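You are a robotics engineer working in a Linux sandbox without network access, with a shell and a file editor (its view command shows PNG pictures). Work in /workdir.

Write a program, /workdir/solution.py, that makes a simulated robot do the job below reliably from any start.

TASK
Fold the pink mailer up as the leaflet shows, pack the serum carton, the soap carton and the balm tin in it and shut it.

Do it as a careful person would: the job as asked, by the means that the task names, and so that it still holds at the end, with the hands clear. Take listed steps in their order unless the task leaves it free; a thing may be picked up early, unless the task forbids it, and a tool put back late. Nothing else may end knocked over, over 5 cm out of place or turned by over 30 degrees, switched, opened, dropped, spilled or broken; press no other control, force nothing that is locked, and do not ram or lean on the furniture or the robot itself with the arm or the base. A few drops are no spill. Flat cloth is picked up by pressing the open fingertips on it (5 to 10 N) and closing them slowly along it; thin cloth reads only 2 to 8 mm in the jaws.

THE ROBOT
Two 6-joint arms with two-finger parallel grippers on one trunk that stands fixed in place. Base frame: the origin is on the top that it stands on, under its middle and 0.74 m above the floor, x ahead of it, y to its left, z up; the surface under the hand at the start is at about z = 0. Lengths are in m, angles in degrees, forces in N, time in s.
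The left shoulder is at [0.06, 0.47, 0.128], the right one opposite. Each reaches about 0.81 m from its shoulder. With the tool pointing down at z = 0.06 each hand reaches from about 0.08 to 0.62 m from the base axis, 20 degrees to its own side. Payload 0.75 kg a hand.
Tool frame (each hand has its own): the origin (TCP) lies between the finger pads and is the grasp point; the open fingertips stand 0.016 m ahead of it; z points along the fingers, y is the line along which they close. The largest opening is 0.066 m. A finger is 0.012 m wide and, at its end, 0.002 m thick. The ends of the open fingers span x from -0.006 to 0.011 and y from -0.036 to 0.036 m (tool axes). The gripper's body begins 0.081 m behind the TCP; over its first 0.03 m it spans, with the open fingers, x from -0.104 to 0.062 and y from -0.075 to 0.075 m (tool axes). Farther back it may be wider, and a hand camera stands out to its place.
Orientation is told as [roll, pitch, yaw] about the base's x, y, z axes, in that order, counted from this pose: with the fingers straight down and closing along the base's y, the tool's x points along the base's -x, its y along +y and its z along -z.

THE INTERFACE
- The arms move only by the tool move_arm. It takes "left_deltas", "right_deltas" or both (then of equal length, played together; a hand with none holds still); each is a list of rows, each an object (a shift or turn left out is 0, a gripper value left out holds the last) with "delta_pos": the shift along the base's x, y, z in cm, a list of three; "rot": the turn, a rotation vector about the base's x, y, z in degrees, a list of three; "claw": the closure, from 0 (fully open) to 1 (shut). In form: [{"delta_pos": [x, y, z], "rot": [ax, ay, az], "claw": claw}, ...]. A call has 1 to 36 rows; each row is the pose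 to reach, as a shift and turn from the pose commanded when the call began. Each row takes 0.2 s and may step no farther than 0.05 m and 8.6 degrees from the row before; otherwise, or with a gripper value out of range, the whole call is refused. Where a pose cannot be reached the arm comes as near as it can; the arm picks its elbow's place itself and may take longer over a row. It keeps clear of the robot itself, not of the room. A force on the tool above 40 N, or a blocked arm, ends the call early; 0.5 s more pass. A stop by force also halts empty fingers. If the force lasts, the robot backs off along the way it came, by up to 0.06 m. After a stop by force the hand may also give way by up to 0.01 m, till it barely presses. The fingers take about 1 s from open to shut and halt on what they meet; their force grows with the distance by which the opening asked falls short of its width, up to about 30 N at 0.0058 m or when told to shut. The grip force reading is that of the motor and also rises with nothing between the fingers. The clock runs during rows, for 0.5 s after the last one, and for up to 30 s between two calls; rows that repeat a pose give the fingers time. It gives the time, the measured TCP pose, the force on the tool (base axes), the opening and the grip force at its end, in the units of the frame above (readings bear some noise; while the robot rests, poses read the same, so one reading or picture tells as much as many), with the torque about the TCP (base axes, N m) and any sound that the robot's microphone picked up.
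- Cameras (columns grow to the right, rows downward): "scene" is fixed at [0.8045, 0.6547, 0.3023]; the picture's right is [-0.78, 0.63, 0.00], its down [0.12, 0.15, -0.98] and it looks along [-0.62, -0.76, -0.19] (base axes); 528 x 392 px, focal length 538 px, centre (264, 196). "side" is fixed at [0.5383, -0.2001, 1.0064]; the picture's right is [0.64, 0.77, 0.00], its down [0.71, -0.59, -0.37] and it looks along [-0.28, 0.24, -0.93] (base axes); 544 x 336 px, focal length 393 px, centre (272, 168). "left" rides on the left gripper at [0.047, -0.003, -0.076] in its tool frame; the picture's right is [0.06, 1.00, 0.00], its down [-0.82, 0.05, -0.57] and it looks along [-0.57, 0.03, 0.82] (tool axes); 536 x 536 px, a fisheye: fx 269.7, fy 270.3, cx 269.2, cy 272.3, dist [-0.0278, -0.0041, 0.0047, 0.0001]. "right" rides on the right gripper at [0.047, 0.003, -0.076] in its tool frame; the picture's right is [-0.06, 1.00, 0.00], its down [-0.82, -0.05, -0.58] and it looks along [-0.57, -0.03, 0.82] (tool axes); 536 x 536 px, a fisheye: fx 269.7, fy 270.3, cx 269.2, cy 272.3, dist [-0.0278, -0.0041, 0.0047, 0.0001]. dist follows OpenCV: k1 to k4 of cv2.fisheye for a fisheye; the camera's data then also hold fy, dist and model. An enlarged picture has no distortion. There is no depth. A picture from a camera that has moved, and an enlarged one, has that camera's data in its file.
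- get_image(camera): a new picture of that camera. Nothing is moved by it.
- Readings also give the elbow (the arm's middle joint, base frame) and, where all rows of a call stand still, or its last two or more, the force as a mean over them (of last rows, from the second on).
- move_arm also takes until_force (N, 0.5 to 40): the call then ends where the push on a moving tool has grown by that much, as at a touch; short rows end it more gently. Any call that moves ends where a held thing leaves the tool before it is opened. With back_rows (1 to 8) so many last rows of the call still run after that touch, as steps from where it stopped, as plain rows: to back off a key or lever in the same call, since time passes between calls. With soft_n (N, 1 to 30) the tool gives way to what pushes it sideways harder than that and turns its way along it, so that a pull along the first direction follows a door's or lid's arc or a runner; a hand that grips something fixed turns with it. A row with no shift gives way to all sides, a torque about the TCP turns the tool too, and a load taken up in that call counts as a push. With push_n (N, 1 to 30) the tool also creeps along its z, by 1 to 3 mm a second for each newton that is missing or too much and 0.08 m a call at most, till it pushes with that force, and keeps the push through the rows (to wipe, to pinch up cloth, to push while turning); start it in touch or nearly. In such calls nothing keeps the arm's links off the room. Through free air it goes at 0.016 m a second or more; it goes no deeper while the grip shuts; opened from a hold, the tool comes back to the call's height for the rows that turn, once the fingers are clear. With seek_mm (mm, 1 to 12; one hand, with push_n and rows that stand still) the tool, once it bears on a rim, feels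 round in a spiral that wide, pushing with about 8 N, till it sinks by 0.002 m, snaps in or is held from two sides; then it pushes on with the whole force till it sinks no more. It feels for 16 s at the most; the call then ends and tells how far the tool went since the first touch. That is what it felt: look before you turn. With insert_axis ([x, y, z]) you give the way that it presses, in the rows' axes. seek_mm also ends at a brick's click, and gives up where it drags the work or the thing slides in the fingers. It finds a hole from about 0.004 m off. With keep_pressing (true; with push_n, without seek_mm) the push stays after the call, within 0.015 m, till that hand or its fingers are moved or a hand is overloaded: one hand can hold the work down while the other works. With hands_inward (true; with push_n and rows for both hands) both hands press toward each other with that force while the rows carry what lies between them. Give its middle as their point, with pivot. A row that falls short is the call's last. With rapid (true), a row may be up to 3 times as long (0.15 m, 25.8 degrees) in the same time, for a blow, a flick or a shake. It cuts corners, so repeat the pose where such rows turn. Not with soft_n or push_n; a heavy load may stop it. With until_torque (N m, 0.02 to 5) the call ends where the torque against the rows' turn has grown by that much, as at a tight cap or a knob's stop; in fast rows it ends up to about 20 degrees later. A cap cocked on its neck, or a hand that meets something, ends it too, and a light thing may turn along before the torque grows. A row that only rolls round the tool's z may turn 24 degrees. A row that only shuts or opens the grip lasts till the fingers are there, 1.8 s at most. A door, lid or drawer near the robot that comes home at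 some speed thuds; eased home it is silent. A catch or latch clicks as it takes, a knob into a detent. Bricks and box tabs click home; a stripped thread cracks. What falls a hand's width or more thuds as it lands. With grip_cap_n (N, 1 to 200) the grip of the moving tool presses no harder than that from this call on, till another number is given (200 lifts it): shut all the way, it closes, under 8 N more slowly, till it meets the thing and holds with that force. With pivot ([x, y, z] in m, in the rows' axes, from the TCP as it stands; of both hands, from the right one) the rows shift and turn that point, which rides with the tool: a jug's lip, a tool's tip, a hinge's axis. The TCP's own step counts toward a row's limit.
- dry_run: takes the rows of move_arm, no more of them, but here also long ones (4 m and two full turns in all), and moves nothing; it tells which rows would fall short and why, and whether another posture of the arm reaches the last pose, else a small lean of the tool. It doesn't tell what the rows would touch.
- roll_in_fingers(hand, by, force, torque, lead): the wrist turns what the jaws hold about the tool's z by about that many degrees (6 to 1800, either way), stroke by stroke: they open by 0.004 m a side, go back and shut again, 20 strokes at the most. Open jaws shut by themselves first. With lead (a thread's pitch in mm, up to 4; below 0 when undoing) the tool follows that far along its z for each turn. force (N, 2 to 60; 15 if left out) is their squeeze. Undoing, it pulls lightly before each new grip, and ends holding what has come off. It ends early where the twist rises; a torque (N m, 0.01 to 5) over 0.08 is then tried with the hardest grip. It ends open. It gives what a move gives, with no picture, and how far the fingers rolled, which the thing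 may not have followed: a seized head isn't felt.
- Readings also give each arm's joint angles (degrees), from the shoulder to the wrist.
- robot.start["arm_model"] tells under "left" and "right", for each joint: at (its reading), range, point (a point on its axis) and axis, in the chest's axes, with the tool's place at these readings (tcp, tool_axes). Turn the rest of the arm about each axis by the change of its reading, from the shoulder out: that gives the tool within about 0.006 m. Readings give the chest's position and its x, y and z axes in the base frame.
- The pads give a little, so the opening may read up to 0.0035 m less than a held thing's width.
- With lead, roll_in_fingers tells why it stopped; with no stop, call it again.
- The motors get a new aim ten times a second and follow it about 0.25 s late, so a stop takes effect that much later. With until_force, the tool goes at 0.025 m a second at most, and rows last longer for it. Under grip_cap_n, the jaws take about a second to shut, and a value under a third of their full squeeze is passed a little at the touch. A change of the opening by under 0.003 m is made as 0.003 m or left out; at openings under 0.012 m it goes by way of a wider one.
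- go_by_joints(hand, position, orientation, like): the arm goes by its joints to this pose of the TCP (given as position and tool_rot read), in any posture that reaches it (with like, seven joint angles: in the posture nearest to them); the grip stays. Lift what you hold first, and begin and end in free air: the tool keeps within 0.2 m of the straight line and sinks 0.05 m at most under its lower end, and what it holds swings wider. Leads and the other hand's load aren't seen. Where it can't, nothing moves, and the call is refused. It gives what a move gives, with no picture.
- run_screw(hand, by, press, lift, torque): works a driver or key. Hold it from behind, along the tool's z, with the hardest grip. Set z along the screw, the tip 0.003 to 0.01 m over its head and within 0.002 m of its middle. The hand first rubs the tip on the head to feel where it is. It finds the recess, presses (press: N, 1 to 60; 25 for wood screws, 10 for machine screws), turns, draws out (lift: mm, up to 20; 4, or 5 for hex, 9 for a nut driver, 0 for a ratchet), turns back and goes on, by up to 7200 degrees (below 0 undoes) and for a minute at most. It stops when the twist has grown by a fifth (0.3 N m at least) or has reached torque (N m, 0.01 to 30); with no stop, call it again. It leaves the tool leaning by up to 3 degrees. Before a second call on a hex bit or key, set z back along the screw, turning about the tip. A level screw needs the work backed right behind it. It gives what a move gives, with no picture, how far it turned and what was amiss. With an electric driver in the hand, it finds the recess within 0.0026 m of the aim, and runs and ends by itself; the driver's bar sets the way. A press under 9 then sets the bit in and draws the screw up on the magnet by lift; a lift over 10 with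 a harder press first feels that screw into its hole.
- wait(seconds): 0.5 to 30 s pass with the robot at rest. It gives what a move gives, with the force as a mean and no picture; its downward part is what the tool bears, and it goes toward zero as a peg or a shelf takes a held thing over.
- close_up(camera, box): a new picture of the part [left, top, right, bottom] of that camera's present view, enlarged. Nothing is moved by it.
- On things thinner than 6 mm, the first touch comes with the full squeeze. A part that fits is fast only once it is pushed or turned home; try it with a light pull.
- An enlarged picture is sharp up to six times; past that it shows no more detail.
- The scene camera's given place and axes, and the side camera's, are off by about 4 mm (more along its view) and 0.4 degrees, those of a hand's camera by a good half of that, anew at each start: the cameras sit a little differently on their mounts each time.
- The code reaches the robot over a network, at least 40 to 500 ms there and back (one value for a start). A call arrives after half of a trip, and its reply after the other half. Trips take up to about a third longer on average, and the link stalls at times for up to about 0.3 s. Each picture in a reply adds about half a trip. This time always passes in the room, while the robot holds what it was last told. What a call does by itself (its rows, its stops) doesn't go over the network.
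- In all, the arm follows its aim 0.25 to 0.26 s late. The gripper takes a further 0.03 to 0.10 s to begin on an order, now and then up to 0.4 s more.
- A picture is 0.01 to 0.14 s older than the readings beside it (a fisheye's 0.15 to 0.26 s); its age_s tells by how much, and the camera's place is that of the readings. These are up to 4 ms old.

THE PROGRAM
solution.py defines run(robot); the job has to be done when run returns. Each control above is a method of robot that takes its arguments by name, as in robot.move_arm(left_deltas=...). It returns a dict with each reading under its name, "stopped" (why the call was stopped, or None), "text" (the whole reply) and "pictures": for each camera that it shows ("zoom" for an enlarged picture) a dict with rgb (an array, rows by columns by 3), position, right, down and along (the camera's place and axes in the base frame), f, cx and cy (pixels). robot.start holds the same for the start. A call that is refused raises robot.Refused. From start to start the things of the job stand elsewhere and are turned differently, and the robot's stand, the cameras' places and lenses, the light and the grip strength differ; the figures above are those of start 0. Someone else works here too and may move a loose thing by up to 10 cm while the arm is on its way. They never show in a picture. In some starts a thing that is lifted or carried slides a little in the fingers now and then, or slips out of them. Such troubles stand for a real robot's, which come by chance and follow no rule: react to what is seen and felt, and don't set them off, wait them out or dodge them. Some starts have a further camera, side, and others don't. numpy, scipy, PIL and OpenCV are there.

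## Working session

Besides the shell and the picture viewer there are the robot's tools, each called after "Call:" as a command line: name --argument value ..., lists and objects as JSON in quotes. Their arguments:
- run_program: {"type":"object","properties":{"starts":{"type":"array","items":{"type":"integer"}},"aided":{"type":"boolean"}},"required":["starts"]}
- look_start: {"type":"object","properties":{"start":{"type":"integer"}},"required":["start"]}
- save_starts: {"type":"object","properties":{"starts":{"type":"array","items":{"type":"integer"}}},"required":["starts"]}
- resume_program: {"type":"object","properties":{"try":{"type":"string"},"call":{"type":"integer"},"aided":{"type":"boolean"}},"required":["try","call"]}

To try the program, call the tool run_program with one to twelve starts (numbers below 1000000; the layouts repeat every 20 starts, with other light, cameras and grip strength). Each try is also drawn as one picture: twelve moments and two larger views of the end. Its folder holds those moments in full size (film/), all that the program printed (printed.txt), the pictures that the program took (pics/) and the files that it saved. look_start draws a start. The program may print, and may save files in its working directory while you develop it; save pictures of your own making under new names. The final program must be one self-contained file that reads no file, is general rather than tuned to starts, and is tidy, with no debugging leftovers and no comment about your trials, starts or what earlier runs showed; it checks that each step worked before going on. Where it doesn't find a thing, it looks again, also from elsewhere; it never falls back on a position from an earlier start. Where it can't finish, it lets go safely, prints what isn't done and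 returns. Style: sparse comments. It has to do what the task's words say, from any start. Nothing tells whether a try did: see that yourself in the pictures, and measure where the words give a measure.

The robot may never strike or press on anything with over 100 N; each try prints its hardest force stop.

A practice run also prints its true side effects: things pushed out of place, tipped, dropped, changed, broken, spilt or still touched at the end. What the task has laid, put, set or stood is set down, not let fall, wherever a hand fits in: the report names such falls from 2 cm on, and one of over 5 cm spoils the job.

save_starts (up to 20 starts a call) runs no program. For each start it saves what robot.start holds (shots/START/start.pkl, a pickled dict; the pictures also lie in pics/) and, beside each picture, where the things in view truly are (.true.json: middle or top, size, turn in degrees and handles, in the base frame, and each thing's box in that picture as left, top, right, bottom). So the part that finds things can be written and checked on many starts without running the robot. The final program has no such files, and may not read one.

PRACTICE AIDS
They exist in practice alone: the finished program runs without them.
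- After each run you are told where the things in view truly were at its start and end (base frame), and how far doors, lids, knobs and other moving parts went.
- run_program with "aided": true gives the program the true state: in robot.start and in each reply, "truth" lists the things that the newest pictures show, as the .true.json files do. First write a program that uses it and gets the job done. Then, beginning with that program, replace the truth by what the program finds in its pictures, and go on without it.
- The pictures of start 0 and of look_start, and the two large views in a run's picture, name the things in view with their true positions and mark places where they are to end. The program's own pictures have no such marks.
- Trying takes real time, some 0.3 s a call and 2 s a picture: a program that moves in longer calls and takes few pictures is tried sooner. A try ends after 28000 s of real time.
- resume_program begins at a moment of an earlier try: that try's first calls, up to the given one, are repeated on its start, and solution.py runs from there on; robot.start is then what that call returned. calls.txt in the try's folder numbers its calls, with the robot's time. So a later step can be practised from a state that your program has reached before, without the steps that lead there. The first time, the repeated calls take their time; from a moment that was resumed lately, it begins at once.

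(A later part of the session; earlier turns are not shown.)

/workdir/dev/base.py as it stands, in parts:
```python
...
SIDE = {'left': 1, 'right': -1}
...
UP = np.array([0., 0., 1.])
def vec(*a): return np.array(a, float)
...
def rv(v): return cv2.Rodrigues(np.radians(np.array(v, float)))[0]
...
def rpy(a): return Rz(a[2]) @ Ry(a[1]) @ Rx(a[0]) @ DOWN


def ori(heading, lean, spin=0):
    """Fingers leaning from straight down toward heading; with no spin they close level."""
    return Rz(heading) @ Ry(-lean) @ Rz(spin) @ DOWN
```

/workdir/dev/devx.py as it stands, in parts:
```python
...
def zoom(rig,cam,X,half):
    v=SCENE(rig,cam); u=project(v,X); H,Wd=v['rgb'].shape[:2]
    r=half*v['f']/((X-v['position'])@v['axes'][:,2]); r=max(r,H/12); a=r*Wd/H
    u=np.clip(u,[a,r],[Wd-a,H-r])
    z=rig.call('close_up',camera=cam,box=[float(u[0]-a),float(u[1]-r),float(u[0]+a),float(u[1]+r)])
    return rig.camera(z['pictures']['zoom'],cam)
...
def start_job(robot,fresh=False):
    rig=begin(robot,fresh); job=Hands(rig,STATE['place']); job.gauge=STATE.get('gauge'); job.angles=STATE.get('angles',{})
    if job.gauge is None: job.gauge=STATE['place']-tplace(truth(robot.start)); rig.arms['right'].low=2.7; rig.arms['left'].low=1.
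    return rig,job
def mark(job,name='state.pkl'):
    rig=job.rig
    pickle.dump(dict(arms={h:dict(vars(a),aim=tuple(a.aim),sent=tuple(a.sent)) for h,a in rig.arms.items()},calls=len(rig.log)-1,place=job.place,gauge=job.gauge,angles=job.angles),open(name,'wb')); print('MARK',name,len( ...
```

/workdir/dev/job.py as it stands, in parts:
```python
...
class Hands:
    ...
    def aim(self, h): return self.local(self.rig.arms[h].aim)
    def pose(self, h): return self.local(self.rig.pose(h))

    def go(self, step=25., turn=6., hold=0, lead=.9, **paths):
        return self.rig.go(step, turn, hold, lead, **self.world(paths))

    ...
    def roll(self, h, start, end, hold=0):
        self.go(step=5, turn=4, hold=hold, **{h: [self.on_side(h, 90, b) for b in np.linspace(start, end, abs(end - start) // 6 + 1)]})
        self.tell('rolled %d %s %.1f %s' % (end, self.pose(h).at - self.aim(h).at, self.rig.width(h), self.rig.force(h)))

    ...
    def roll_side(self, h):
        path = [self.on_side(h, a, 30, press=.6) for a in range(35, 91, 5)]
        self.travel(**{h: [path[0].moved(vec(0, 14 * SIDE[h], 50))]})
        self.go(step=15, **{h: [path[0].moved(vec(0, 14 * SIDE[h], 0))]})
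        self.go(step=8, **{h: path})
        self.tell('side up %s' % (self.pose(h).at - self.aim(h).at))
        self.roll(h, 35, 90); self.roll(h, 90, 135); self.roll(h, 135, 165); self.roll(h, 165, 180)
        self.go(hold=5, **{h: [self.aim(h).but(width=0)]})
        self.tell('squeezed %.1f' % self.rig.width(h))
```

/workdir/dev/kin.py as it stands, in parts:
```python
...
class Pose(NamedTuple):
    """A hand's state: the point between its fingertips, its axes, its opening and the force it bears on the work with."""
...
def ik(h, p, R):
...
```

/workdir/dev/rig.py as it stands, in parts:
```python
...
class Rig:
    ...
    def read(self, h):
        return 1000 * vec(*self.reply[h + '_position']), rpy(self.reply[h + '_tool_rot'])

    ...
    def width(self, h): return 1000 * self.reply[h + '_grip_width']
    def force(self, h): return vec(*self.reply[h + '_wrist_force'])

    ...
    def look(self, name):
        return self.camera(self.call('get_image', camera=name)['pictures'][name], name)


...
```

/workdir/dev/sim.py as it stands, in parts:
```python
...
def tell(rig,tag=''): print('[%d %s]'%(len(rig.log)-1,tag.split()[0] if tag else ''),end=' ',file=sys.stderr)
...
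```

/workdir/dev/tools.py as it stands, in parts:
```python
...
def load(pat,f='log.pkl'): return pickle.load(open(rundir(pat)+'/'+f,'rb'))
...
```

```bash
cd /workdir/dev; cat vision.py calib.py sim.py tools.py h.py f1.py; cat ../z
```

```text
# ---------------------------------------------------------------- seeing

def project(view, points):
    x, y, z = np.moveaxis((points - view['position']) @ view['axes'], -1, 0)
    if view.get('model') == 'fisheye':
        r = np.hypot(x, y) + 1e-9
        t = np.arctan2(r, z)
        s = t * np.polyval([*view['dist'][::-1], 1], t * t) / r
    else:
        s = 1 / np.maximum(z, 1.)
    return np.stack([view['cx'] + view['f'] * x * s, view['cy'] + view.get('fy', view['f']) * y * s], -1)


def rays(view, pixels):
    x, y = (pixels[..., 0] - view['cx']) / view['f'], (pixels[..., 1] - view['cy']) / view.get('fy', view['f'])
    z = np.ones_like(x)
    if view.get('model') == 'fisheye':
        t = r = np.hypot(x, y) + 1e-9
        for _ in range(5):
            t = r / np.polyval([*view['dist'][::-1], 1], t * t)
        x, y, z = x / r * np.sin(t), y / r * np.sin(t), np.cos(t)
    d = np.stack([x, y, z], -1) @ view['axes'].T
    return d / np.linalg.norm(d, axis=-1, keepdims=True)


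def sample(image, pixels, outside=np.nan):
    return ndi.map_coordinates(image, [pixels[..., 1] - .5, pixels[..., 0] - .5], order=1, cval=outside)


def shifted(view, change):
    return dict(view, position=view['position'] + change[:3], axes=rv(change[3:6]) @ view['axes'])


def develop(view):
    """Adds maps of pinkness (0 on grey, 1 on the mailer) and of brightness (1 on the table)."""
    if 'pink' not in view:
        rgb = cv2.GaussianBlur(view['rgb'].astype(np.float32), (0, 0), .7) + 6
        red, blue, light = np.log(rgb[..., 0] / rgb[..., 1]), np.log(rgb[..., 2] / rgb[..., 1]), rgb.mean(2)
        lit = light > .6 * np.percentile(light, 85)
        grey = lit & (red < np.percentile(red[lit], 5) + .2)
        red, blue = red - np.median(red[grey]), blue - np.median(blue[grey])
        view['pink'] = np.clip((red + 2 * np.minimum(blue, 0)) / .4, 0, 1.3)
        view['light'] = light / np.percentile(light[lit], 60)
    return view


def flat_blank(scale):
    mask = np.zeros((int(640 * scale),) * 2, np.float32)
    for *_, outline in PANELS.values():
        cv2.fillPoly(mask, [np.round(((outline[:, ::-1] + 320) * scale - .5) * 16).astype(np.int32)], 1, shift=4)
    return mask


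def rim_points():
    mask, points, normals = flat_blank(2), [], []
    def solid(p): return mask[int((p[0] + 320) * 2), int((p[1] + 320) * 2)] > 0
    for *_, outline in PANELS.values():
        for a, b in zip(outline, np.roll(outline, -1, 0)):
            along = unit(b - a)
            for s in np.arange(3, np.linalg.norm(b - a) - 2, 5):
                for n in (along[::-1] * [1, -1], along[::-1] * [-1, 1]):
                    p = a + s * along
                    if solid(p - 1.5 * n) and not solid(p + 1.5 * n) and not solid(p + 7 * n):
                        points.append((*p, CARD))
                        normals.append((*n, 0))
    return vec(*points), vec(*normals)


RIM, RIM_NORMALS = rim_points()


def spot_blank(views):
    """Slides the blank's shape over the table as the views show it; gives its place and how much of it is seen."""
    cell = 5
    x, y = np.meshgrid(np.arange(-250, 800, cell), np.arange(-700, 700, cell), indexing='ij')
    table = np.stack([x + cell / 2, y + cell / 2, 0 * x + CARD], -1)
    votes = np.zeros(x.shape, np.float32)
    for view in map(develop, views):
        at = project(view, table)
        pink, light = sample(view['pink'], at, 0), sample(view['light'], at, 0)
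        votes += np.where(light < .35, 0, np.where(pink > .5, 1, np.where(light > .6, -1, 0))) * (x > -30)
    shape, best = flat_blank(1 / cell), (-np.inf, None)
    shape -= .5 * (cv2.dilate(shape, np.ones((9, 9))) - shape)
    for heading in range(-180, 180, 3):
        turned = cv2.warpAffine(shape, cv2.getRotationMatrix2D((63.5, 63.5), heading, 1), shape.shape)
        score = cv2.matchTemplate(votes, turned, cv2.TM_CCORR)
        i, j = np.unravel_index(score.argmax(), score.shape)
        if score[i, j] > best[0]:
            best = score[i, j], vec(x[i, j] + 320, y[i, j] + 320, heading)
    return best[1], best[0] / shape.clip(0).sum()


def fit_view(view, place, reach=(26, 18, 12, 7, 4, 3)):
    """Finds where the camera stands relative to the flat blank, from the blank's rim."""
    develop(view)
    p, R = placed(place)
    points, outward = p + RIM @ R.T, RIM_NORMALS @ R.T
    change, rows = np.zeros(6), np.arange(len(points))
    for wide in reach:
        now = shifted(view, change)
        at = project(now, points)
        normal = (project(now, points + np.cross(outward, UP)) - at)[:, ::-1] * [1, -1]
        normal *= np.sign(((project(now, points + outward) - at) * normal).sum(1, keepdims=True))
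        normal /= np.linalg.norm(normal, axis=1, keepdims=True) + 1e-9
        steps = np.arange(-wide - 3, wide + 3.01, .5)
        line = at[:, None] + normal[:, None] * steps[:, None]
        pink, light = sample(view['pink'], line), sample(view['light'], line, 0)
        drop = np.nan_to_num((pink * light.clip(0, .5) * 2)[:, :-4] - (pink * light.clip(0, .5) * 2)[:, 4:])
        k = drop[:, 4:-4].argmax(1) + 4
        a, b, c = drop[rows, k - 1], drop[rows, k], drop[rows, k + 1]
        good = (b > .22) & (light[rows, k + 8] > .55 * light[rows, k - 4]) & (light[rows, k - 4] > .3)
        if good.sum() < 30:
            return None
        target = at + normal * (steps[k + 2] + np.clip(.25 * (a - c) / np.minimum(a - 2 * b + c, -1e-6), -.5, .5))[:, None]
        fit = least_squares(lambda x: np.r_[((project(shifted(view, x), points[good]) - target[good]) * normal[good]).sum(1),
                                            x[:3] / 60, x[3:] / 10], change, loss='cauchy', f_scale=wide / 6)
        change = fit.x
    close = abs(fit.fun[:-6]) < .8
    if close.sum() < 45 or close.mean() < .6:
        return None
    found = shifted(view, change)
    spread = np.linalg.inv(fit.jac.T @ fit.jac) * .7 ** 2 + np.diag([.4] * 3 + [.08] * 3) ** 2
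    return dict(view=view, position=R.T @ (found['position'] - p), axes=R.T @ found['axes'],
                weight=np.linalg.inv(np.linalg.cholesky(spread)), count=close.sum())


def solve_offsets(sights, place):
    """The mailer's place, and each arm's joint offsets and camera seat, that best explain the sights."""
    prior = np.tile([2, 1.5, 2, 4, 3, 2] + [2] * 3 + [.25] * 3, 2)

    def errors(x):
        (p, R), out = placed(x[:3]), [x[3:] / prior]
        for sight in sights:
            view = sight['view']
            if view['name'] in HANDS:
                own = x[3:].reshape(2, 12)[HANDS.index(view['name'])]
                at, axes = seated(view, own[:6], own[6:])
                out.append(sight['weight'] @ np.r_[p + R @ sight['position'] - at, vr(R @ sight['axes'] @ axes.T)])
            else:
                out.append(np.r_[(p + R @ sight['position'] - view['position']) / 5, vr(R @ sight['axes'] @ view['axes'].T) / .4])
        return np.concatenate(out)
    fit = least_squares(errors, np.r_[place, np.zeros(24)], loss='soft_l1', f_scale=2)
    return fit.x[:3], fit.x[3:].reshape(2, 12), np.sqrt(np.mean(fit.fun ** 2))


PARK = {h: Pose(vec(300, 400 * SIDE[h], 200), ori(-60 * SIDE[h], 0)) for h in HANDS}


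def survey_poses(h, place):
    """Tool poses that show the blank from many sides."""
    p, R = placed(place)
    home, poses = atan(*(p - shoulder(h))[1::-1]), []
    for heading, lean, spin, away, u, v in ((0, 10, 0, 200, -30, 0), (50, 35, -40, 170, -20, 20), (0, 35, 80, 150, -30, -30),
                                            (-50, 35, 40, 170, 0, 0), (0, 30, -80, 130, 0, 60), (0, 0, -130, 150, 0, 20),
                                            (0, 45, 0, 130, -20, 50), (0, 0, 60, 120, -10, 40)):
        turn = ori(home + heading * SIDE[h], lean, spin * SIDE[h])
        at = p + R @ [u, v * SIDE[h], 0] - turn @ [-.12 * away, 0, away]
        at[0] = max(at[0], 215)
        while margin(h, Pose(at, turn)) < 8 and np.linalg.norm((at - shoulder(h))[:2]) > 350:
            at[:2] += 10 * unit((shoulder(h) - at)[:2])
        if margin(h, Pose(at, turn)) > 0:
            poses.append(Pose(at, turn))
    return poses


def calibrate(rig):
    for h in HANDS:
        rig.jump(h, PARK[h])
    scene = rig.look('scene')
    place, seen = spot_blank([scene])
    print('spot', place, seen)
    sights = []
    for h in ('right', 'left'):
        for pose in survey_poses(h, place):
            rig.travel(hold=3, **{h: [pose]})
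            view = rig.look(h)
            known = any(s['view']['name'] == h for s in sights)
            sight = fit_view(view, place if known else spot_blank([view])[0])
            print(h, sight and sight['count'], rig.miss(h).round(1), end='; ')
            if sight:
                sights.append(sight)
                place, own, rms = solve_offsets(sights, place)
                for name, values in zip(HANDS, own):
                    rig.arms[name].offset, rig.arms[name].mount = values[:6], values[6:]
                    rig.arms[name].aim = rig.pose(name)
        rig.travel(**{h: [PARK[h]]})
    print('\nplace', place.round(1), own.round(1), rms)
    return place


# offline dry run of solution.py against an ideal robot: catches exceptions, reach and hand-to-hand clearance
import sys,pickle,os,io,contextlib
os.makedirs('/tmp/dry',exist_ok=True); os.chdir('/tmp/dry')
exec(compile(open('/workdir/solution.py').read(),'/workdir/solution.py','exec'))
exec(open('/workdir/dev/handmodel.py').read())
start=pickle.load(open('/workdir/runs/023_start4/log.pkl','rb'))[0][2]
ITEMS=True
class Ideal:
    class Refused(Exception): pass
    def __init__(s):
        s.plan={}; s.done=0; s.start=start; s.n=0; s.t=0; s.rig=None; s.key=None; s.tree=None
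        s.cmd={h:(1000*vec(*start[h+'_position']),rpy(start[h+'_tool_rot'])) for h in HANDS}; s.w={h:66. for h in HANDS}
        if len(sys.argv)>1 and sys.argv[1]=='resume':
            s.cmd={h:STATE['arms'][h]['sent'][:2] for h in HANDS}; s.w={h:STATE['arms'][h]['sent'][2] for h in HANDS}; s.start=s.reply()
    def reply(s):
        r=dict(start,t=s.t,stopped=None,text='')
        for h in HANDS:
            p,R=s.cmd[h]
            if s.rig:
                q=ik(h,p,R); a=s.rig.arms[h]; sag,band=droop(h,q,a.aim.push); p,R=fk(h,q+sag-a.way*band*.9-a.trim)
            r[h+'_position']=list(p/1000); r[h+'_tool_rot']=list(Rotation.from_matrix(R@DOWN).as_euler('xyz',degrees=True)); r[h+'_grip_width']=s.w[h]/1000
        return r
    def move_arm(s,left_deltas=None,right_deltas=None,**k):
        s.n+=1; base=dict(s.cmd); worst=(99,0); near={}; low={}; items={}
        job=JOB[0] if JOB else None; key=job and (tuple(job.angles.items()),tuple(job.place))
        if job and key!=s.key: s.key=key; X,s.names=panel_points(job.angles,job.place); s.tree=cKDTree(X) if len(X) else None
        for i in range(len(left_deltas or right_deltas)):
            for h,d in (('left',left_deltas),('right',right_deltas)):
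                if d: s.cmd[h]=(base[h][0]+10*vec(*d[i]['delta_pos']),rv(d[i]['rot'])@base[h][1]); s.w[h]=66*(1-d[i]['claw'])
            s.t+=.2
            true={}
            for h in HANDS:
                q=ik(h,*s.cmd[h]); a=s.rig.arms[h]; push=(s.plan[h][s.done+i].push if h in s.plan and s.done+i<len(s.plan[h]) else a.aim.push)
                true[h]=fk(h,q+droop(h,q,push)[0]+a.offset); true[h]=(true[h][0]-a.low*UP,true[h][1])
            worst=min(worst,(clearance({h:Pose(p+R@TIP,R,s.w[h]) for h,(p,R) in true.items()}),i))
            for h,(p,R) in true.items():
                P=hand_points(h,Pose(p+R@TIP,R,s.w[h])); body=((P-p-R@TIP)@R[:,2]<-70)
                m=(P[:,1]>138)&(P[:,0]>160)&(P[:,0]<385)
                if m.any() and ITEMS: items[h]=min(items.get(h,99),P[m,2].min())
                low[h]=min(low.get(h,99),P[body,2].min())
                if s.tree is not None and (left_deltas if h=='left' else right_deltas):
                    d,k=s.tree.query(P,distance_upper_bound=30); a=d.argmin()
                    if d[a]<near.get(h,(7,))[0]: near[h]=(d[a],sname(s.names[k[a]]),i,(P[a]-p-R@TIP)@R)
        s.done+=i+1
        for h,v in near.items(): print('\n!! call',s.n,h,'%.0f from %s row %d at'%v[:3],v[3].round(),file=sys.stderr)
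        for h,v in low.items():
            if v<8: print('\n!! call',s.n,h,'body at z %.0f'%v,file=sys.stderr)
        for h,v in items.items():
            if v<48: print('\n!! call',s.n,h,'over the items at z %.0f'%v,file=sys.stderr)
        s.t+=.5
        if worst[0]<15: print('\n!! call',s.n,'hands clear by %.0f at row %d'%worst,file=sys.stderr)
        return s.reply()
    def go_by_joints(s,hand,position,orientation): s.n+=1; s.cmd[hand]=(1000*vec(*position),rpy(orientation)); return s.reply()
    def wait(s,seconds): s.n+=1; s.t+=seconds; return s.reply()
    def get_image(s,camera): s.n+=1; return s.reply()
    def close_up(s,camera,box): s.n+=1; r=s.reply(); r['pictures']={'zoom':r['pictures'][camera]}; return r
_i=Rig.__init__
def _init(self,robot): _i(self,robot); robot.rig=self
Rig.__init__=_init
JOB=[]
_h=Hands.__init__
def _hinit(self,*a): _h(self,*a); JOB[:]=[self]
Hands.__init__=_hinit
_g=Rig.go
def _go(self,step=25.,turn=6.,hold=0,lead=.9,**paths):
    self.robot.plan=divided(paths,{h:self.arms[h].aim for h in paths},step,turn); self.robot.done=0
    r=_g(self,step,turn,hold,lead,**paths); self.robot.plan={}; return r
Rig.go=_go
_ta=tangles
def tangles(r): return {k:45. for k in _ta(r)}
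def tell(rig,tag=''): print('[%d %s]'%(len(rig.log)-1,tag.split()[0] if tag else ''),end=' ',file=sys.stderr)
def tlocate(job,look=True): pass
DRY=True
R=Ideal()
with contextlib.redirect_stdout(io.StringIO()): run(R)
print('\ndry ok',R.n,'calls',round(R.t),'s')
import sys,glob,json,os
from PIL import Image, ImageDraw
_d=os.path.dirname(os.path.abspath(__file__))
for _f in open(_d+'/LIB').read().split(): exec(compile(open(_d+'/'+_f).read(),_f,'exec'))
sys.path.insert(0,_d+'/..')
from sheet import sheet
def rundir(pat): return sorted(glob.glob('/workdir/runs/'+pat))[-1]
def load(pat,f='log.pkl'): return pickle.load(open(rundir(pat)+'/'+f,'rb'))
def dense(P,step=4.):
    out=[]
    for a,b in zip(P,np.roll(P,-1,0)):
        n=max(1,int(np.linalg.norm(b-a)/step)); out+=[a+(b-a)*k/n for k in range(n)]
    return np.array(out)
def overlay(c,place,q={},scale=1,gain=1.0):
    im=cv2.resize(np.clip(c['rgb']*gain,0,255).astype(np.uint8),None,fx=scale,fy=scale,interpolation=cv2.INTER_CUBIC)
    F=frames(q,placed(place))
    for n,P in [(n,v[3]) for n,v in PANELS.items()]+[('floor',s) for s in SLOTS]:
        P=dense(P); X=F[n][0]+np.c_[P,np.full(len(P),CARD/2)]@F[n][1].T
        uv=project(c,X)*scale-0.5
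        if np.abs(uv).max()<5000: cv2.polylines(im,[np.round(uv*16).astype(np.int32)],True,(0,255,0),1,cv2.LINE_AA,4)
    return im
class Fake:
    def __init__(s,start): s.start=start
def zooms(pat,cols=4,scale=.75,gain=1.5,kind='zoom',pick=None):
    fs=[f for f in sorted(glob.glob(rundir(pat)+'/pics/*'+kind+'.png')) if '/000_' not in f]
    if pick is not None: fs=[fs[i] for i in pick]
    sheet([np.clip(np.array(Image.open(f))[...,:3]*gain,0,255).astype(np.uint8) for f in fs],min(cols,len(fs)),'/workdir/v/a.png',scale,[os.path.basename(f)[:-4] for f in fs])
def trace(pat,h,a,b,state='state.pkl',low=None):
    log=load(pat); S=load(pat,state); rig=Rig(Fake(log[0][2])); restore(rig,S)
    if low is not None: rig.arms[h].low=low
    pl=None
    for i,(n,args,r) in enumerate(log):
        T=truth(r)
        if 'pink mailer' in T: pl=tplace(T)+S['gauge']
        if a<=i<=b and 'left_position' in r:
            rig.reply=r; p,R=rig.pose(h)[:2]; P,M=placed(pl); w=rig.width(h)
            tips=sorted([M.T@(p+s*R[:,1]*w/2-P) for s in (1,-1)],key=lambda x:x[2])
            print(i,n[:4],len(args.get(h+'_deltas',[])),tips[0],tips[1],rig.force(h),'%.0f'%w,' '.join('%s=%.1f'%(sname(k),v) for k,v in tangles(r).items() if abs(v)>.45))
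def commands(log,h,sent=None):
    """(index, list of commanded joint rows, actual joints, reply) for each move"""
    rd=lambda r:(1000*vec(*r[h+'_position']),rpy(r[h+'_tool_rot']))
    sent=sent or rd(log[0][2]); out=[]
    for i,(n,a,r) in enumerate(log):
        if n=='go_by_joints' and a['hand']==h:
            sent=(1000*vec(*a['position']),rpy(a['orientation'])); out.append((i,[ik(h,*sent)],ik(h,*rd(r)),r))
        if n=='move_arm' and a.get(h+'_deltas'):
            rows=[(sent[0]+10*vec(*d['delta_pos']),rv(d['rot'])@sent[1]) for d in a[h+'_deltas']]; sent=rows[-1]
            out.append((i,[ik(h,*x) for x in rows],ik(h,*rd(r)),r))
            if r['stopped'] or 'measured one' in r['text']: sent=rd(r)
    return out
exec(open('/workdir/dev/tools.py').read().replace("os.path.abspath(__file__)","'/workdir/dev/tools.py'"))
def repin(job,h,u,v,axes,start=20):
    job.rise(h,start); job.pin(h,u,v,axes,start=start); tlocate(job); job.tell('pinned')
def run(robot):
    rig,job=start_job(robot,True); A=job.angles
    try:
        job.pin('left',85,50,ori(-90,40)); tlocate(job); job.tell('pinned')
        job.lift('right',vec(85,-94.5,0),vec(0,-1,0),55.8,-90,62); job.tell('lifted')
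        if tangles(rig.reply)['front ear',-1]<8: return
        repin(job,'left',30,45,ori(-90,40))
        job.wedge_front_wall(); job.tell('wedge'); job.rise('right',80)
        repin(job,'left',-18,-22,ori(-35,38,90)); mark(job,'s0.pkl')
        job.fold('right',vec(59,-22,0),vec(1,0,0),61.3,ori(150,45,90),0,164,6); job.tell('front'); job.rise('right',130); mark(job,'s1.pkl')
        A['front']=85; A['front ear',-1]=20
        for h in ('right','left'):
            s=SIDE[h]
            grip,v=(ori(-65,35,90),45) if s<0 else (ori(90,8,180),-38)
            if h=='left':
                job.rise('left',130); job.travel(left=[job.aim('left').moved(vec(60,150,0))]); job.pin('right',-88,v,grip,start=120); tlocate(job)
            else: repin(job,'left',-88,v,grip); job.travel(right=[Pose(vec(0,-180,110),ori(90,8,-90))])
            a=(h,vec(-88,94.5*s,0),vec(0,s,0),55.8)
            job.lift(*a,90*s,62); job.tell('lifted')
            job.fold(*a,ori(-90*s,42,90*s),0,173,2,3); job.tell('ear'); job.rise(h,130); A['back ear',s]=93
            repin(job,other(h),-18,v,grip)
            del A['front']
            job.crease_front_ear(h); job.tell('front ear'); A['front']=85; A['front ear',s]=93
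            job.lift(h,vec(-18,162.5*s,0),vec(0,s,0),62.7,90*s,110,9); job.tell('lifted'); job.rise(h,130); A['inner',s]=55
            mark(job,'s%d.pkl'%(2.5+s/2))
        rig.look('scene'); job.tell()
    finally: mark(job); pickle.dump(rig.log,open('log.pkl','wb'))
#!/bin/bash
cd /workdir/dev; p=$1; shift; python3 -c "
from tools import *
zooms('$p*',$*)"
```

Call:
resume_program --try "034_start4" --call 39 --aided true

```text
start 4: the program ran to its end; ended at 357 s after 124 calls; force stops 0; side effects: mailer left back ear is still touched; mailer right side is still touched; mailer right inner is still touched; picture: runs/042_start4/film.png
truly, at the start (base frame, m): pink mailer middle [0.277, -0.128, 0.002], turned 93.0 degrees; serum carton middle [0.198, 0.23, 0.024], turned 88.0 degrees; pink mailer inside top [0.273, -0.128, 0.003], turned 93.0 degrees; soap carton middle [0.268, 0.228, 0.02], turned 81.0 degrees; balm tin middle [0.341, 0.213, 0.02], turned 85.0 degrees; pink mailer right outer wall middle [0.27, 0.001, 0.002], turned to -0.0 degrees (shut 90.0, open 0.0); pink mailer right front ear middle [0.358, -0.001, 0.002], turned to -0.0 degrees (shut 90.0, open 0.0); pink mailer front wall middle [0.366, -0.122, 0.002], turned to 0.0 degrees (shut 90.0, open 0.0); pink mailer right wall top middle [0.268, 0.035, 0.002], turned to 0.0 degrees (shut 90.0, open 0.0); pink mailer right back ear middle [0.182, -0.012, 0.002], turned to 0.0 degrees (shut 90.0, open 0.0); pink mailer back wall middle [0.188, -0.133, 0.002], turned to -0.0 degrees (shut 90.0, open 0.0); pink mailer right inner wall middle [0.266, 0.068, 0.002], turned to 0.0 degrees (shut 90.0, open 0.0); order board middle [0.27, 0.224, 0.005], turned 85.0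 degrees; pink mailer left outer wall middle [0.285, -0.256, 0.002], turned to -0.0 degrees (shut 90.0, open 0.0); pink mailer right lid wing middle [0.093, -0.029, 0.002], turned to 0.0 degrees (shut 90.0, open 0.0); pink mailer left front ear middle [0.373, -0.243, 0.002], turned to -0.0 degrees (shut 90.0, open 0.0)
truly, at the end (base frame, m): pink mailer middle [0.28, -0.122, 0.002], turned 93.0 degrees; serum carton middle [0.198, 0.23, 0.024], turned 88.0 degrees; pink mailer inside top [0.276, -0.122, 0.003], turned 93.0 degrees; soap carton middle [0.268, 0.228, 0.02], turned 81.0 degrees; balm tin middle [0.341, 0.213, 0.02], turned 85.0 degrees; pink mailer right wall top middle [0.275, -0.026, 0.063], turned to 81.5 degrees (shut 90.0, open 0.0); pink mailer right inner wall middle [0.275, -0.036, 0.034], turned to 86.2 degrees (shut 90.0, open 0.0); pink mailer left back ear middle [0.252, -0.218, 0.031], turned to 90.9 degrees (shut 90.0, open 0.0); pink mailer right outer wall middle [0.275, -0.023, 0.032], turned to 89.0 degrees (shut 90.0, open 0.0); pink mailer right front ear middle [0.309, -0.025, 0.032], turned to 89.4 degrees (shut 90.0, open 0.0); pink mailer left outer wall middle [0.286, -0.245, 0.019], turned to 34.8 degrees (shut 90.0, open 0.0); pink mailer right back ear middle [0.242, -0.028, 0.031], turned to 89.5 degrees (shut 90.0, open 0.0); pink mailer left front ear middle [0.319, -0.213, 0.032], turned to 94.1 degrees (shut 90.0, open 0.0); pink mailer left wall top middle [0.288, -0.273, 0.038], turned to 1.1 degrees (shut 90.0, open 0.0); pink mailer left inner wall middle [0.289, -0.29, 0.067], turned to 25.4 degrees (shut 90.0, open 0.0); pink mailer left lid wing middle [0.226, -0.234, 0.121], turned to 0.2 degrees (shut 90.0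, open 0.0)
truly, parts that move: pink mailer right outer wall turns from 90 (shut) to 0 (open) degrees: -0 at the start, -0 to 90.5 on the way, 89 at the end; pink mailer right front ear turns from 90 (shut) to 0 (open) degrees: -0 at the start, -78.8 to 172 on the way, 89.4 at the end; pink mailer front wall turns from 90 (shut) to 0 (open) degrees: 0 at the start, 0 to 161.6 on the way, 84.8 at the end; pink mailer right wall top turns from 90 (shut) to 0 (open) degrees: 0 at the start, 0 to 97.9 on the way, 81.5 at the end; pink mailer right back ear turns from 90 (shut) to 0 (open) degrees: 0 at the start, 0 to 172 on the way, 89.5 at the end; pink mailer back wall turns from 90 (shut) to 0 (open) degrees: -0 at the start, -0.1 to 88.9 on the way, 88.9 at the end; pink mailer right inner wall turns from 90 (shut) to 0 (open) degrees: 0 at the start, 0 to 86.2 on the way, 86.2 at the end; pink mailer left outer wall turns from 90 (shut) to 0 (open) degrees: -0 at the start, -0.1 to 80.4 on the way, 34.8 at the end
0.     3.8] z2 t0 
35 swept [ 274.8 -120.     3.8] z2 t0 frea-=134.1 front=87.2
37 between [ 274.8 -119.8    3.7] z2 t0 frea-=67.4
39 pinched 6.9 [ 274.8 -119.     3.8] z2 t0 frea-=172.0 front=87.4
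42 front ear [ 274.8 -119.     3.8] z2 t0 frea-=94.4 front=86.6
land right 1.9 [-1.2 -2.2 14.8]; 48 top [ -1.1 -14.1  14.7] [ 274.2 -118.8    3.7] z2 t0 in-=55.2
49 lifted [ 274.2 -118.8    3.7] z2 t0 in-=24.7
53 side up [-0.8  0.5 -0.3] [ 274.2 -118.4    3.7] z2 t0 in-=46.5 ou-=80.4 to-=8.7
54 let go [ 274.2 -118.4    3.7] z2 t0 in-=25.9 ou-=37.2
MARK s2.pkl 55
land right 0.9 [-0.1  0.7 12.7]; land left 1.2 [-0.4  1.9 13.9]; 71 top [-1.2  4.2  0.5] [ 274.  -117.1    3.6] z2 t0 baea+=56.8 ou-=36.3
72 lifted [ 274.  -117.1    3.6] z2 t0 baea+=25.3
75 pressed [-0.2  0.8  0.7] [-1.4  6.3  6.3] [ 0.2 -3.6 25.5] [ 274.  -117.1    3.6] z2 t0 baea+=172.0
76 ear [ 274.  -117.1    3.6] z2 t0 baea+=92.8
land right 1.5 [-1.4 -1.6 13.6]; 85 pinned [ 273.8 -118.     3.8] z2 t0 
87 swept [ 273.8 -118.     3.8] z2 t0 frea+=136.2
89 between [ 273.8 -118.     3.8] z2 t0 frea+=68.6
91 pinched 7.0 [ 273.8 -118.     3.8] z2 t0 frea+=172.0 front=89.7
94 front ear [ 273.8 -118.     3.8] z2 t0 frea+=94.4 front=84.8
land left 0.7 [-0.4  2.3 11.8]; 100 top [-1.1  4.5  2.5] [ 273.8 -118.8    3.7] z2 t0 in+=21.6 ou+=5.8 to+=33.6
101 lifted [ 273.8 -118.8    3.7] z2 t0 in+=14.4 ou+=17.4 to+=25.3
105 side up [-1.9 -0.2 -0.7] [ 273.8 -118.8    3.7] z2 t0 in+=13.2 ou+=89.8 to+=23.6
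106 let go [ 273.8 -118.8    3.7] z2 t0 in+=7.7 ou+=42.2 to+=13.7
MARK s3.pkl 107
112 ear held 1.8 [ 273.7 -119.     3.8] z2 t0 baea-=90.6 ou+=41.9
114 back 93 [-0.6 -0.2  3.7] [-1.1 -2.3 14.7] [ 278.  -120.1    4. ] z2 t0 back=88.5 baea-=89.9 ou-=34.8 to+=13.4
MARK s4.pkl 115
118 side up [-0.3 -0.8 -0.7] [ 278.3 -119.7    3.8] z2 t0 in+=10.8 ou+=90.5 to+=19.9
119 rolled 90 [-0.7  3.  -6.8] 56.0 [-0.6  3.9  1.9] [ 278.3 -119.7    3.8] z2 t0 in+=19.6 to+=75.8
120 rolled 135 [ 0.1  0.5 -1.9] 36.2 [-1.7  3.1  1.9] [ 278.3 -119.7    3.8] z2 t0 frea+=93.6 in+=36.8 to+=97.9
STOP 353.3 stopped in row 6 (left hand): the held thing left the tool; the commanded pose is now the measured one
122 rolled 165 [ 3.2 -0.6 10.6] 18.2 [1.4 0.  0.9] [ 280.  -121.7    2.9] z2 t0 baea+=89.5 baea-=91.1 frea+=89.4 in+=68.8 ou+=89.1 to+=93.5
123 rolled 180 [ 3.  -5.  15.4] 15.2 [ 0.9 -3.   1.5] [ 280.  -122.     2.9] z2 t0 in+=85.5 to+=82.0
124 squeezed 15.0 [ 280.  -122.     2.9] z2 t0 in+=86.2 to+=81.5
MARK s5.pkl 124
MARK state.pkl 124
```

View /workdir/runs/042_start4/film.png

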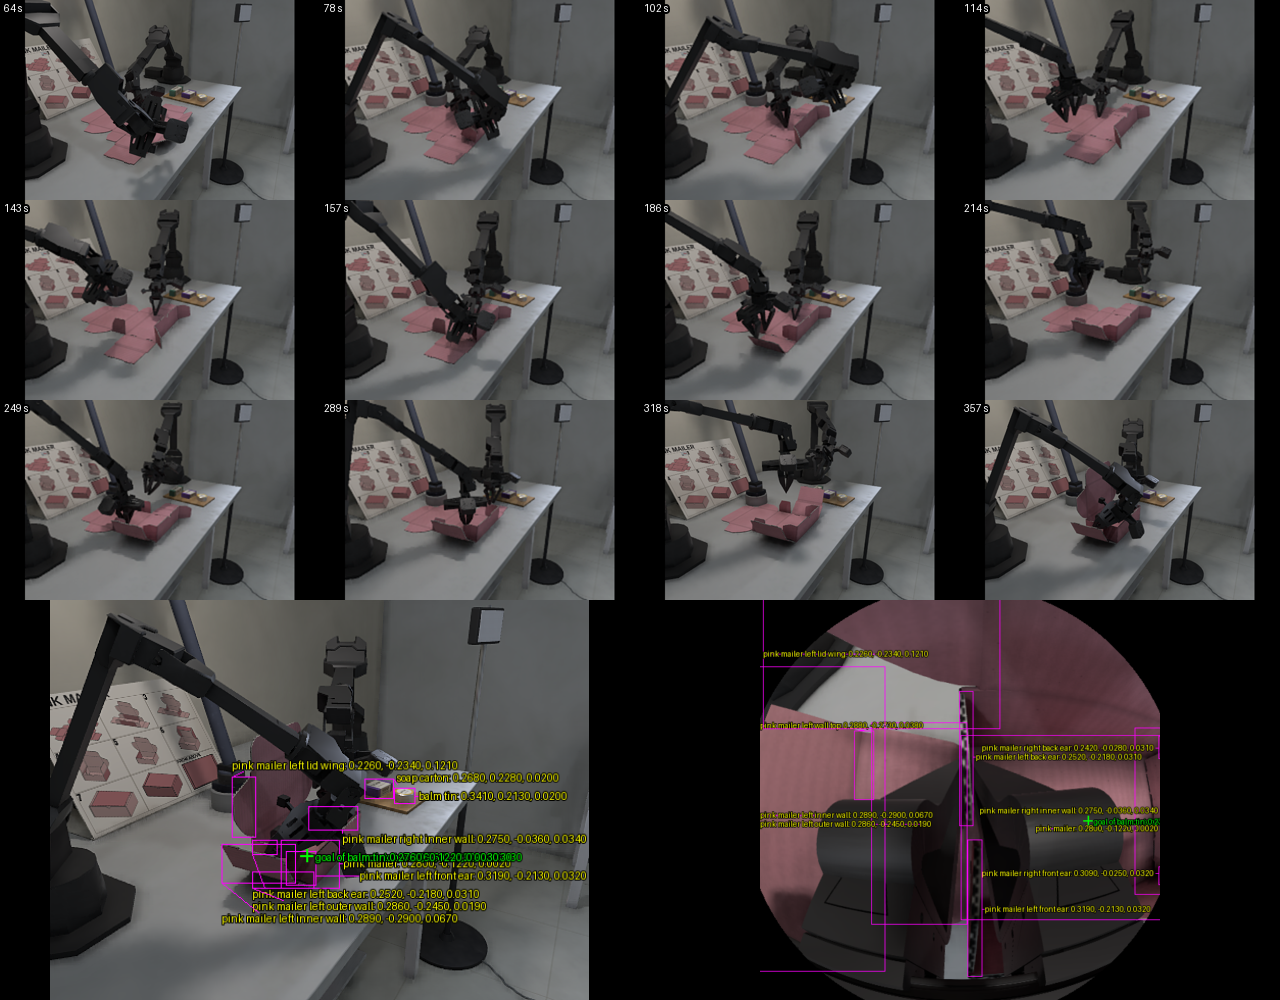

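```bash
cd /workdir; head -c 3500 runs/042_start4/printed.txt; ls runs/042_start4/film
```

```text
4 pressed [ 3.2 -2.2  6.2] [ 5.  -3.8 24.3] [-2.5  2.5 23.4] [ 274.8 -122.6    3.7] z2 t0 frea+=-78.8 frea-=-78.8 front=161.6
5 front [ 274.8 -122.6    3.7] z2 t0 frea+=-45.3 frea-=-45.3 front=96.8
MARK s1.pkl 6
land left 0.5 [-0.8  2.2  8.8]; 12 pinned [ 274.7 -121.9    3.9] z2 t0 
land right 1.7 [ 0.   0.1 10.4]; 19 top [  0.1 -10.3   6.7] [ 274.7 -122.     3.8] z2 t0 baea-=48.3
20 lifted [ 274.7 -122.     3.8] z2 t0 baea-=22.3
23 pressed [-0.2  0.   1.1] [ 0.  -7.3 11.6] [-1.3  0.2 22.9] [ 274.6 -122.     3.8] z2 t0 baea-=172.0
24 ear [ 274.7 -122.     3.8] z2 t0 baea-=92.4
land left 0.4 [-0.1  0.6  6.6]; 33 pinned [ 274.8 -120.     3.8] z2 t0 
35 swept [ 274.8 -120.     3.8] z2 t0 frea-=134.1 front=87.2
37 between [ 274.8 -119.8    3.7] z2 t0 frea-=67.4
39 pinched 6.9 [ 274.8 -119.     3.8] z2 t0 frea-=172.0 front=87.4
42 front ear [ 274.8 -119.     3.8] z2 t0 frea-=94.4 front=86.6
land right 1.9 [-1.2 -2.2 14.8]; 48 top [ -1.1 -14.1  14.7] [ 274.2 -118.8    3.7] z2 t0 in-=55.2
49 lifted [ 274.2 -118.8    3.7] z2 t0 in-=24.7
53 side up [-0.8  0.5 -0.3] [ 274.2 -118.4    3.7] z2 t0 in-=46.5 ou-=80.4 to-=8.7
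54 let go [ 274.2 -118.4    3.7] z2 t0 in-=25.9 ou-=37.2
MARK s2.pkl 55
land right 0.9 [-0.1  0.7 12.7]; land left 1.2 [-0.4  1.9 13.9]; 71 top [-1.2  4.2  0.5] [ 274.  -117.1    3.6] z2 t0 baea+=56.8 ou-=36.3
72 lifted [ 274.  -117.1    3.6] z2 t0 baea+=25.3
75 pressed [-0.2  0.8  0.7] [-1.4  6.3  6.3] [ 0.2 -3.6 25.5] [ 274.  -117.1    3.6] z2 t0 baea+=172.0
76 ear [ 274.  -117.1    3.6] z2 t0 baea+=92.8
land right 1.5 [-1.4 -1.6 13.6]; 85 pinned [ 273.8 -118.     3.8] z2 t0 
87 swept [ 273.8 -118.     3.8] z2 t0 frea+=136.2
89 between [ 273.8 -118.     3.8] z2 t0 frea+=68.6
91 pinched 7.0 [ 273.8 -118.     3.8] z2 t0 frea+=172.0 front=89.7
94 front ear [ 273.8 -118.     3.8] z2 t0 frea+=94.4 front=84.8
land left 0.7 [-0.4  2.3 11.8]; 100 top [-1.1  4.5  2.5] [ 273.8 -118.8    3.7] z2 t0 in+=21.6 ou+=5.8 to+=33.6
101 lifted [ 273.8 -118.8    3.7] z2 t0 in+=14.4 ou+=17.4 to+=25.3
105 side up [-1.9 -0.2 -0.7] [ 273.8 -118.8    3.7] z2 t0 in+=13.2 ou+=89.8 to+=23.6
106 let go [ 273.8 -118.8    3.7] z2 t0 in+=7.7 ou+=42.2 to+=13.7
MARK s3.pkl 107
112 ear held 1.8 [ 273.7 -119.     3.8] z2 t0 baea-=90.6 ou+=41.9
114 back 93 [-0.6 -0.2  3.7] [-1.1 -2.3 14.7] [ 278.  -120.1    4. ] z2 t0 back=88.5 baea-=89.9 ou-=34.8 to+=13.4
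MARK s4.pkl 115
118 side up [-0.3 -0.8 -0.7] [ 278.3 -119.7    3.8] z2 t0 in+=10.8 ou+=90.5 to+=19.9
119 rolled 90 [-0.7  3.  -6.8] 56.0 [-0.6  3.9  1.9] [ 278.3 -119.7    3.8] z2 t0 in+=19.6 to+=75.8
120 rolled 135 [ 0.1  0.5 -1.9] 36.2 [-1.7  3.1  1.9] [ 278.3 -119.7    3.8] z2 t0 frea+=93.6 in+=36.8 to+=97.9
STOP 353.3 stopped in row 6 (left hand): the held thing left the tool; the commanded pose is now the measured one
122 rolled 165 [ 3.2 -0.6 10.6] 18.2 [1.4 0.  0.9] [ 280.  -121.7    2.9] z2 t0 baea+=89.5 baea-=91.1 frea+=89.4 in+=68.8 ou+=89.1 to+=93.5
123 rolled 180 [ 3.  -5.  15.4] 15.2 [ 0.9 -3.   1.5] [ 280.  -122.     2.9] z2 t0 in+=85.5 to+=82.0
124 squeezed 15.0 [ 280.  -122.     2.9] z2 t0 in+=86.2 to+=81.5
MARK s5.pkl 124
MARK state.pkl 124
00_64s.png
01_78s.png
02_102s.png
03_114s.png
04_143s.png
05_157s.png
06_186s.png
07_214s.png
08_249s.png
09_289s.png
10_318s.png
11_357s.png
```

```bash
cd /workdir/dev; python3 -c "
exec(open('/workdir/dev/h.py').read())
log=load('042*')
for i in (120,121,122):
    n,a,r=log[i]
    print(i,n,len(a.get('left_deltas',[])),[round(d['claw'],2) for d in a['left_deltas']])
    print(r['text'][:900] if i==121 else r['left_position'])
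    print([k for k in r])
S=load('042*','s4.pkl')
rd=lambda r,h:(1000*vec(*r[h+'_position']),rpy(r[h+'_tool_rot']))
sent=S['arms']['left']['sent'][:2]
for i in range(116,125):
    n,a,r=log[i]
    if not a.get('left_deltas'): continue
    rows=[(sent[0]+10*vec(*d['delta_pos']),rv(d['rot'])@sent[1]) for d in a['left_deltas']]
    if r['stopped']:
        for x in rows: print('   row',x[0])
    sent=rows[-1]
    print(i,'cmd',sent[0],'read',rd(r,'left')[0],'dq',(ik('left',*rd(r,'left'))-ik('left',*sent)).round(2),r['left_wrist_force'],r['left_grip_width'],r['left_gripper_force'])
    if r['stopped']: sent=rd(r,'left')
"; grep -h "STOP\|measured one" /workdir/runs/*/printed.txt | cut -c1-200 | tail -30
```

```text
120 move_arm 15 [0.15, 0.18, 0.2, 0.22, 0.24, 0.26, 0.28, 0.3, 0.32, 0.34, 0.36, 0.38, 0.41, 0.43, 0.45]
[0.2816, -0.0432, 0.0516]
['stopped', 'text', 't', 'left_position', 'left_tool_rot', 'left_wrist_force', 'left_wrist_torque', 'left_grip_width', 'left_gripper_force', 'left_joint angles', 'left_elbow', 'right_position', 'right_tool_rot', 'right_wrist_force', 'right_wrist_torque', 'right_grip_width', 'right_gripper_force', 'right_joint angles', 'right_elbow', "left joints allow a turn about the tool's z of", 'chest position', 'chest axes', 'truth', 'pictures']
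121 move_arm 6 [0.45, 0.49, 0.53, 0.58, 0.63, 0.7]
t: 353.3
left_position: [0.2834, -0.0351, 0.048]
left_tool_rot: [-1.2, -1.8, 1.2]
left_wrist_force: [-0.2, 2.6, 1.4]
left_wrist_torque: [-0.43, 0.0, 0.02]
left_grip_width: 0.0189
left_gripper_force: 27.0
left_joint angles: [66.6, 43.9, 0.0, 56.6, -1.2, 77.6, 67.9]
left_elbow: [0.1599, 0.24, 0.303]
right_position: [0.2639, -0.2122, 0.0404]
right_tool_rot: [2.2, 42.0, 5.0]
right_wrist_force: [0.0, -0.7, 1.8]
right_wrist_torque: [-0.03, -0.14, -0.02]
right_grip_width: 0.0018
right_gripper_force: 33.5
right_joint angles: [37.8, 26.7, 0.0, 100.4, 23.3, 89.2, 25.5]
right_elbow: [0.2081, -0.3547, 0.3689]
left joints allow a turn about the tool's z of: [240.0, -100.0]
chest position: [-0.0001, -0.0001, 0.1281]
chest axes: [[1.0, 0.0, 0.0], [0.0, 1.0, 0.0], [0.0, 0.0, 1.0]]
stopped in row 6 (left hand): the held thing left the tool; the commanded pose is now the measured one
['stopped', 'text', 't', 'left_position', 'left_tool_rot', 'left_wrist_force', 'left_wrist_torque', 'left_grip_width', 'left_gripper_force', 'left_joint angles', 'left_elbow', 'right_position', 'right_tool_rot', 'right_wrist_force', 'right_wrist_torque', 'right_grip_width', 'right_gripper_force', 'right_joint angles', 'right_elbow', "left joints allow a turn about the tool's z of", 'chest position', 'chest axes', 'stopped in row 6 (left hand)', 'truth', 'pictures']
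122 move_arm 1 [0.7]
[0.2841, -0.0358, 0.0485]
['stopped', 'text', 't', 'left_position', 'left_tool_rot', 'left_wrist_force', 'left_wrist_torque', 'left_grip_width', 'left_gripper_force', 'left_joint angles', 'left_elbow', 'right_position', 'right_tool_rot', 'right_wrist_force', 'right_wrist_torque', 'right_grip_width', 'right_gripper_force', 'right_joint angles', 'right_elbow', "left joints allow a turn about the tool's z of", 'chest position', 'chest axes', 'truth', 'pictures']
116 cmd [275.   99.1 121.1] read [274.   98.6 118.2] dq [ 0.1  0.4 -0.1 -0.2  0.1 -0.3] [-0.4, 0.2, 0.5] 0.0659 0.1
117 cmd [272.1  99.   69.4] read [273.6 100.3  66.5] dq [-0.3  0.4 -0.   0.   0.1 -0.1] [0.4, -0.4, 0.7] 0.0659 0.1
118 cmd [278.7 -21.1 105.3] read [279.4 -14.4  94.7] dq [-0.5  0.4  0.9 -0.5  0.3  0.2] [-0.6, 3.2, 0.5] 0.0659 0.0
119 cmd [279.3 -40.9  67.8] read [280.2 -35.5  60.1] dq [-0.4  0.2  1.   0.4 -0.3 -0.3] [-0.6, 3.9, 1.9] 0.056 0.1
120 cmd [280.6 -46.7  58.8] read [281.6 -43.2  51.6] dq [-0.3  0.2  0.9  0.1 -0.4 -0. ] [-1.7, 3.1, 1.9] 0.0362 0.5
   row [281.1 -47.9  69.7]
   row [280.8 -44.1  64.3]
   row [281.7 -42.5  61.5]
   row [282.7 -40.8  59. ]
   row [283.8 -38.8  56.9]
   row [284.3 -36.9  55.1]
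121 cmd [284.3 -36.9  55.1] read [283.4 -35.1  48. ] dq [ 0.   1.  -0.5 -0.1  0.8 -0.1] [-0.2, 2.6, 1.4] 0.0189 27.0
122 cmd [284.3 -36.9  55.1] read [284.1 -35.8  48.5] dq [-0.   0.7 -0.1 -0.1  0.1 -0.2] [1.4, 0.0, 0.9] 0.0182 24.9
123 cmd [283.3 -32.6  52.7] read [283.8 -34.3  49.2] dq [ 0.   0.5 -0.3 -0.  -0.3  0.1] [0.9, -3.0, 1.5] 0.0152 28.9
124 cmd [279.9 -30.9  39.3] read [283.7 -34.2  49. ] dq [-0.3 -0.8 -0.3  0.1 -0.6 -0.5] [1.1, -1.0, 4.4] 0.015 28.5
STOP 95.8 stopped in row 2 (right hand): the force on the tool passed its limit at 41 N (the readings are from after the stop); the commanded pose is now the measured one
STOP 97.2 stopped in row 2 (right hand): the force on the tool passed its limit at 45 N (the readings are from after the stop); the commanded pose is now the measured one
STOP 98.3 stopped in row 2 (right hand): the force on the tool passed its limit at 46 N (the readings are from after the stop); the commanded pose is now the measured one
STOP 99.3 stopped in row 2 (right hand): the force on the tool passed its limit at 59 N (the readings are from after the stop); the commanded pose is now the measured one
STOP 100.3 stopped in row 2 (right hand): the force on the tool passed its limit at 47 N (the readings are from after the stop); the commanded pose is now the measured one
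STOP 101.4 stopped in row 2 (right hand): the force on the tool passed its limit at 61 N (the readings are from after the stop); the commanded pose is now the measured one
STOP 42.1 stopped in row 1 (left hand): the force on the tool passed its limit at 40 N (the readings are from after the stop); the commanded pose is now the measured one 
STOP 140.0 stopped in row 2 (left hand): the force on the tool passed its limit at 42 N (the readings are from after the stop); the commanded pose is now the measured one 
STOP 348.7 stopped in row 6 (left hand): the held thing left the tool; the commanded pose is now the measured one 
STOP 351.3 stopped in row 4 (left hand): the held thing left the tool; the commanded pose is now the measured one 
STOP 353.3 stopped in row 6 (left hand): the held thing left the tool; the commanded pose is now the measured one
```

```bash
cd /workdir/dev; python3 - <<'E'
s=open('job.py').read()
a=s.index("        self.roll(h, 35, 90); self.roll(h, 90, 135)")
s=s[:a]+'''        self.roll(h, 35, 90); self.roll(h, 90, 135)
        s = SIDE[h]
        def at(width, z, down): return Pose(vec(8, s * (99.5 - max(width, 9) / 2), z), ori(-90 * s, 0, 90 * s), width, -down * UP)
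        self.go(step=4, hold=2, **{h: [at(38, 13, 6)]})
        self.tell('down %s %.1f %s' % (self.pose(h).at - self.aim(h).at, self.rig.width(h), self.rig.force(h)))
        self.go(hold=2, **{h: [at(w, 13, 4) for w in (34, 30, 26, 22)]})
        self.tell('22 %s %.1f %s' % (self.pose(h).at - self.aim(h).at, self.rig.width(h), self.rig.force(h)))
        self.go(hold=5, **{h: [at(w, 13, 4) for w in (18, 14, 10, 5, 0)]})
        self.tell('squeezed %s %.1f %s' % (self.pose(h).at - self.aim(h).at, self.rig.width(h), self.rig.force(h)))
'''
open('job.py','w').write(s)
E
cat > g7.py <<'E'
def run(robot):
    rig,job=start_job(robot); A=job.angles
    try:
        for k in ('outer','top','inner'): A.pop((k,1),0)
        job.roll_side('left'); mark(job,'s5.pkl')
        zoom(rig,'scene',vec(280,-30,30),80); job.tell(); rig.look('left'); job.tell()
    finally: mark(job); pickle.dump(rig.log,open('log.pkl','wb'))
E
cd ..; ./mk g7.py '042*' s4.pkl; python3 dev/sim.py resume
```

```text
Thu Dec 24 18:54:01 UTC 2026

dry ok 10 calls 21 s
!! call 2 left over the items at z 34

!! call 3 left over the items at z 42
[3 side] 
!! call 4 left 5 from frea+ row 9 at [-5. 31.  0.]
[4 rolled] 
!! call 5 left 7 from frea+ row 0 at [-5. 28. -0.]
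[5 rolled] [6 down] [7 22] 
!! call 8 left 1 from baea+ row 3 at [ 15.  -6. -32.]
[8 squeezed] [9 ] [10 ] 
```

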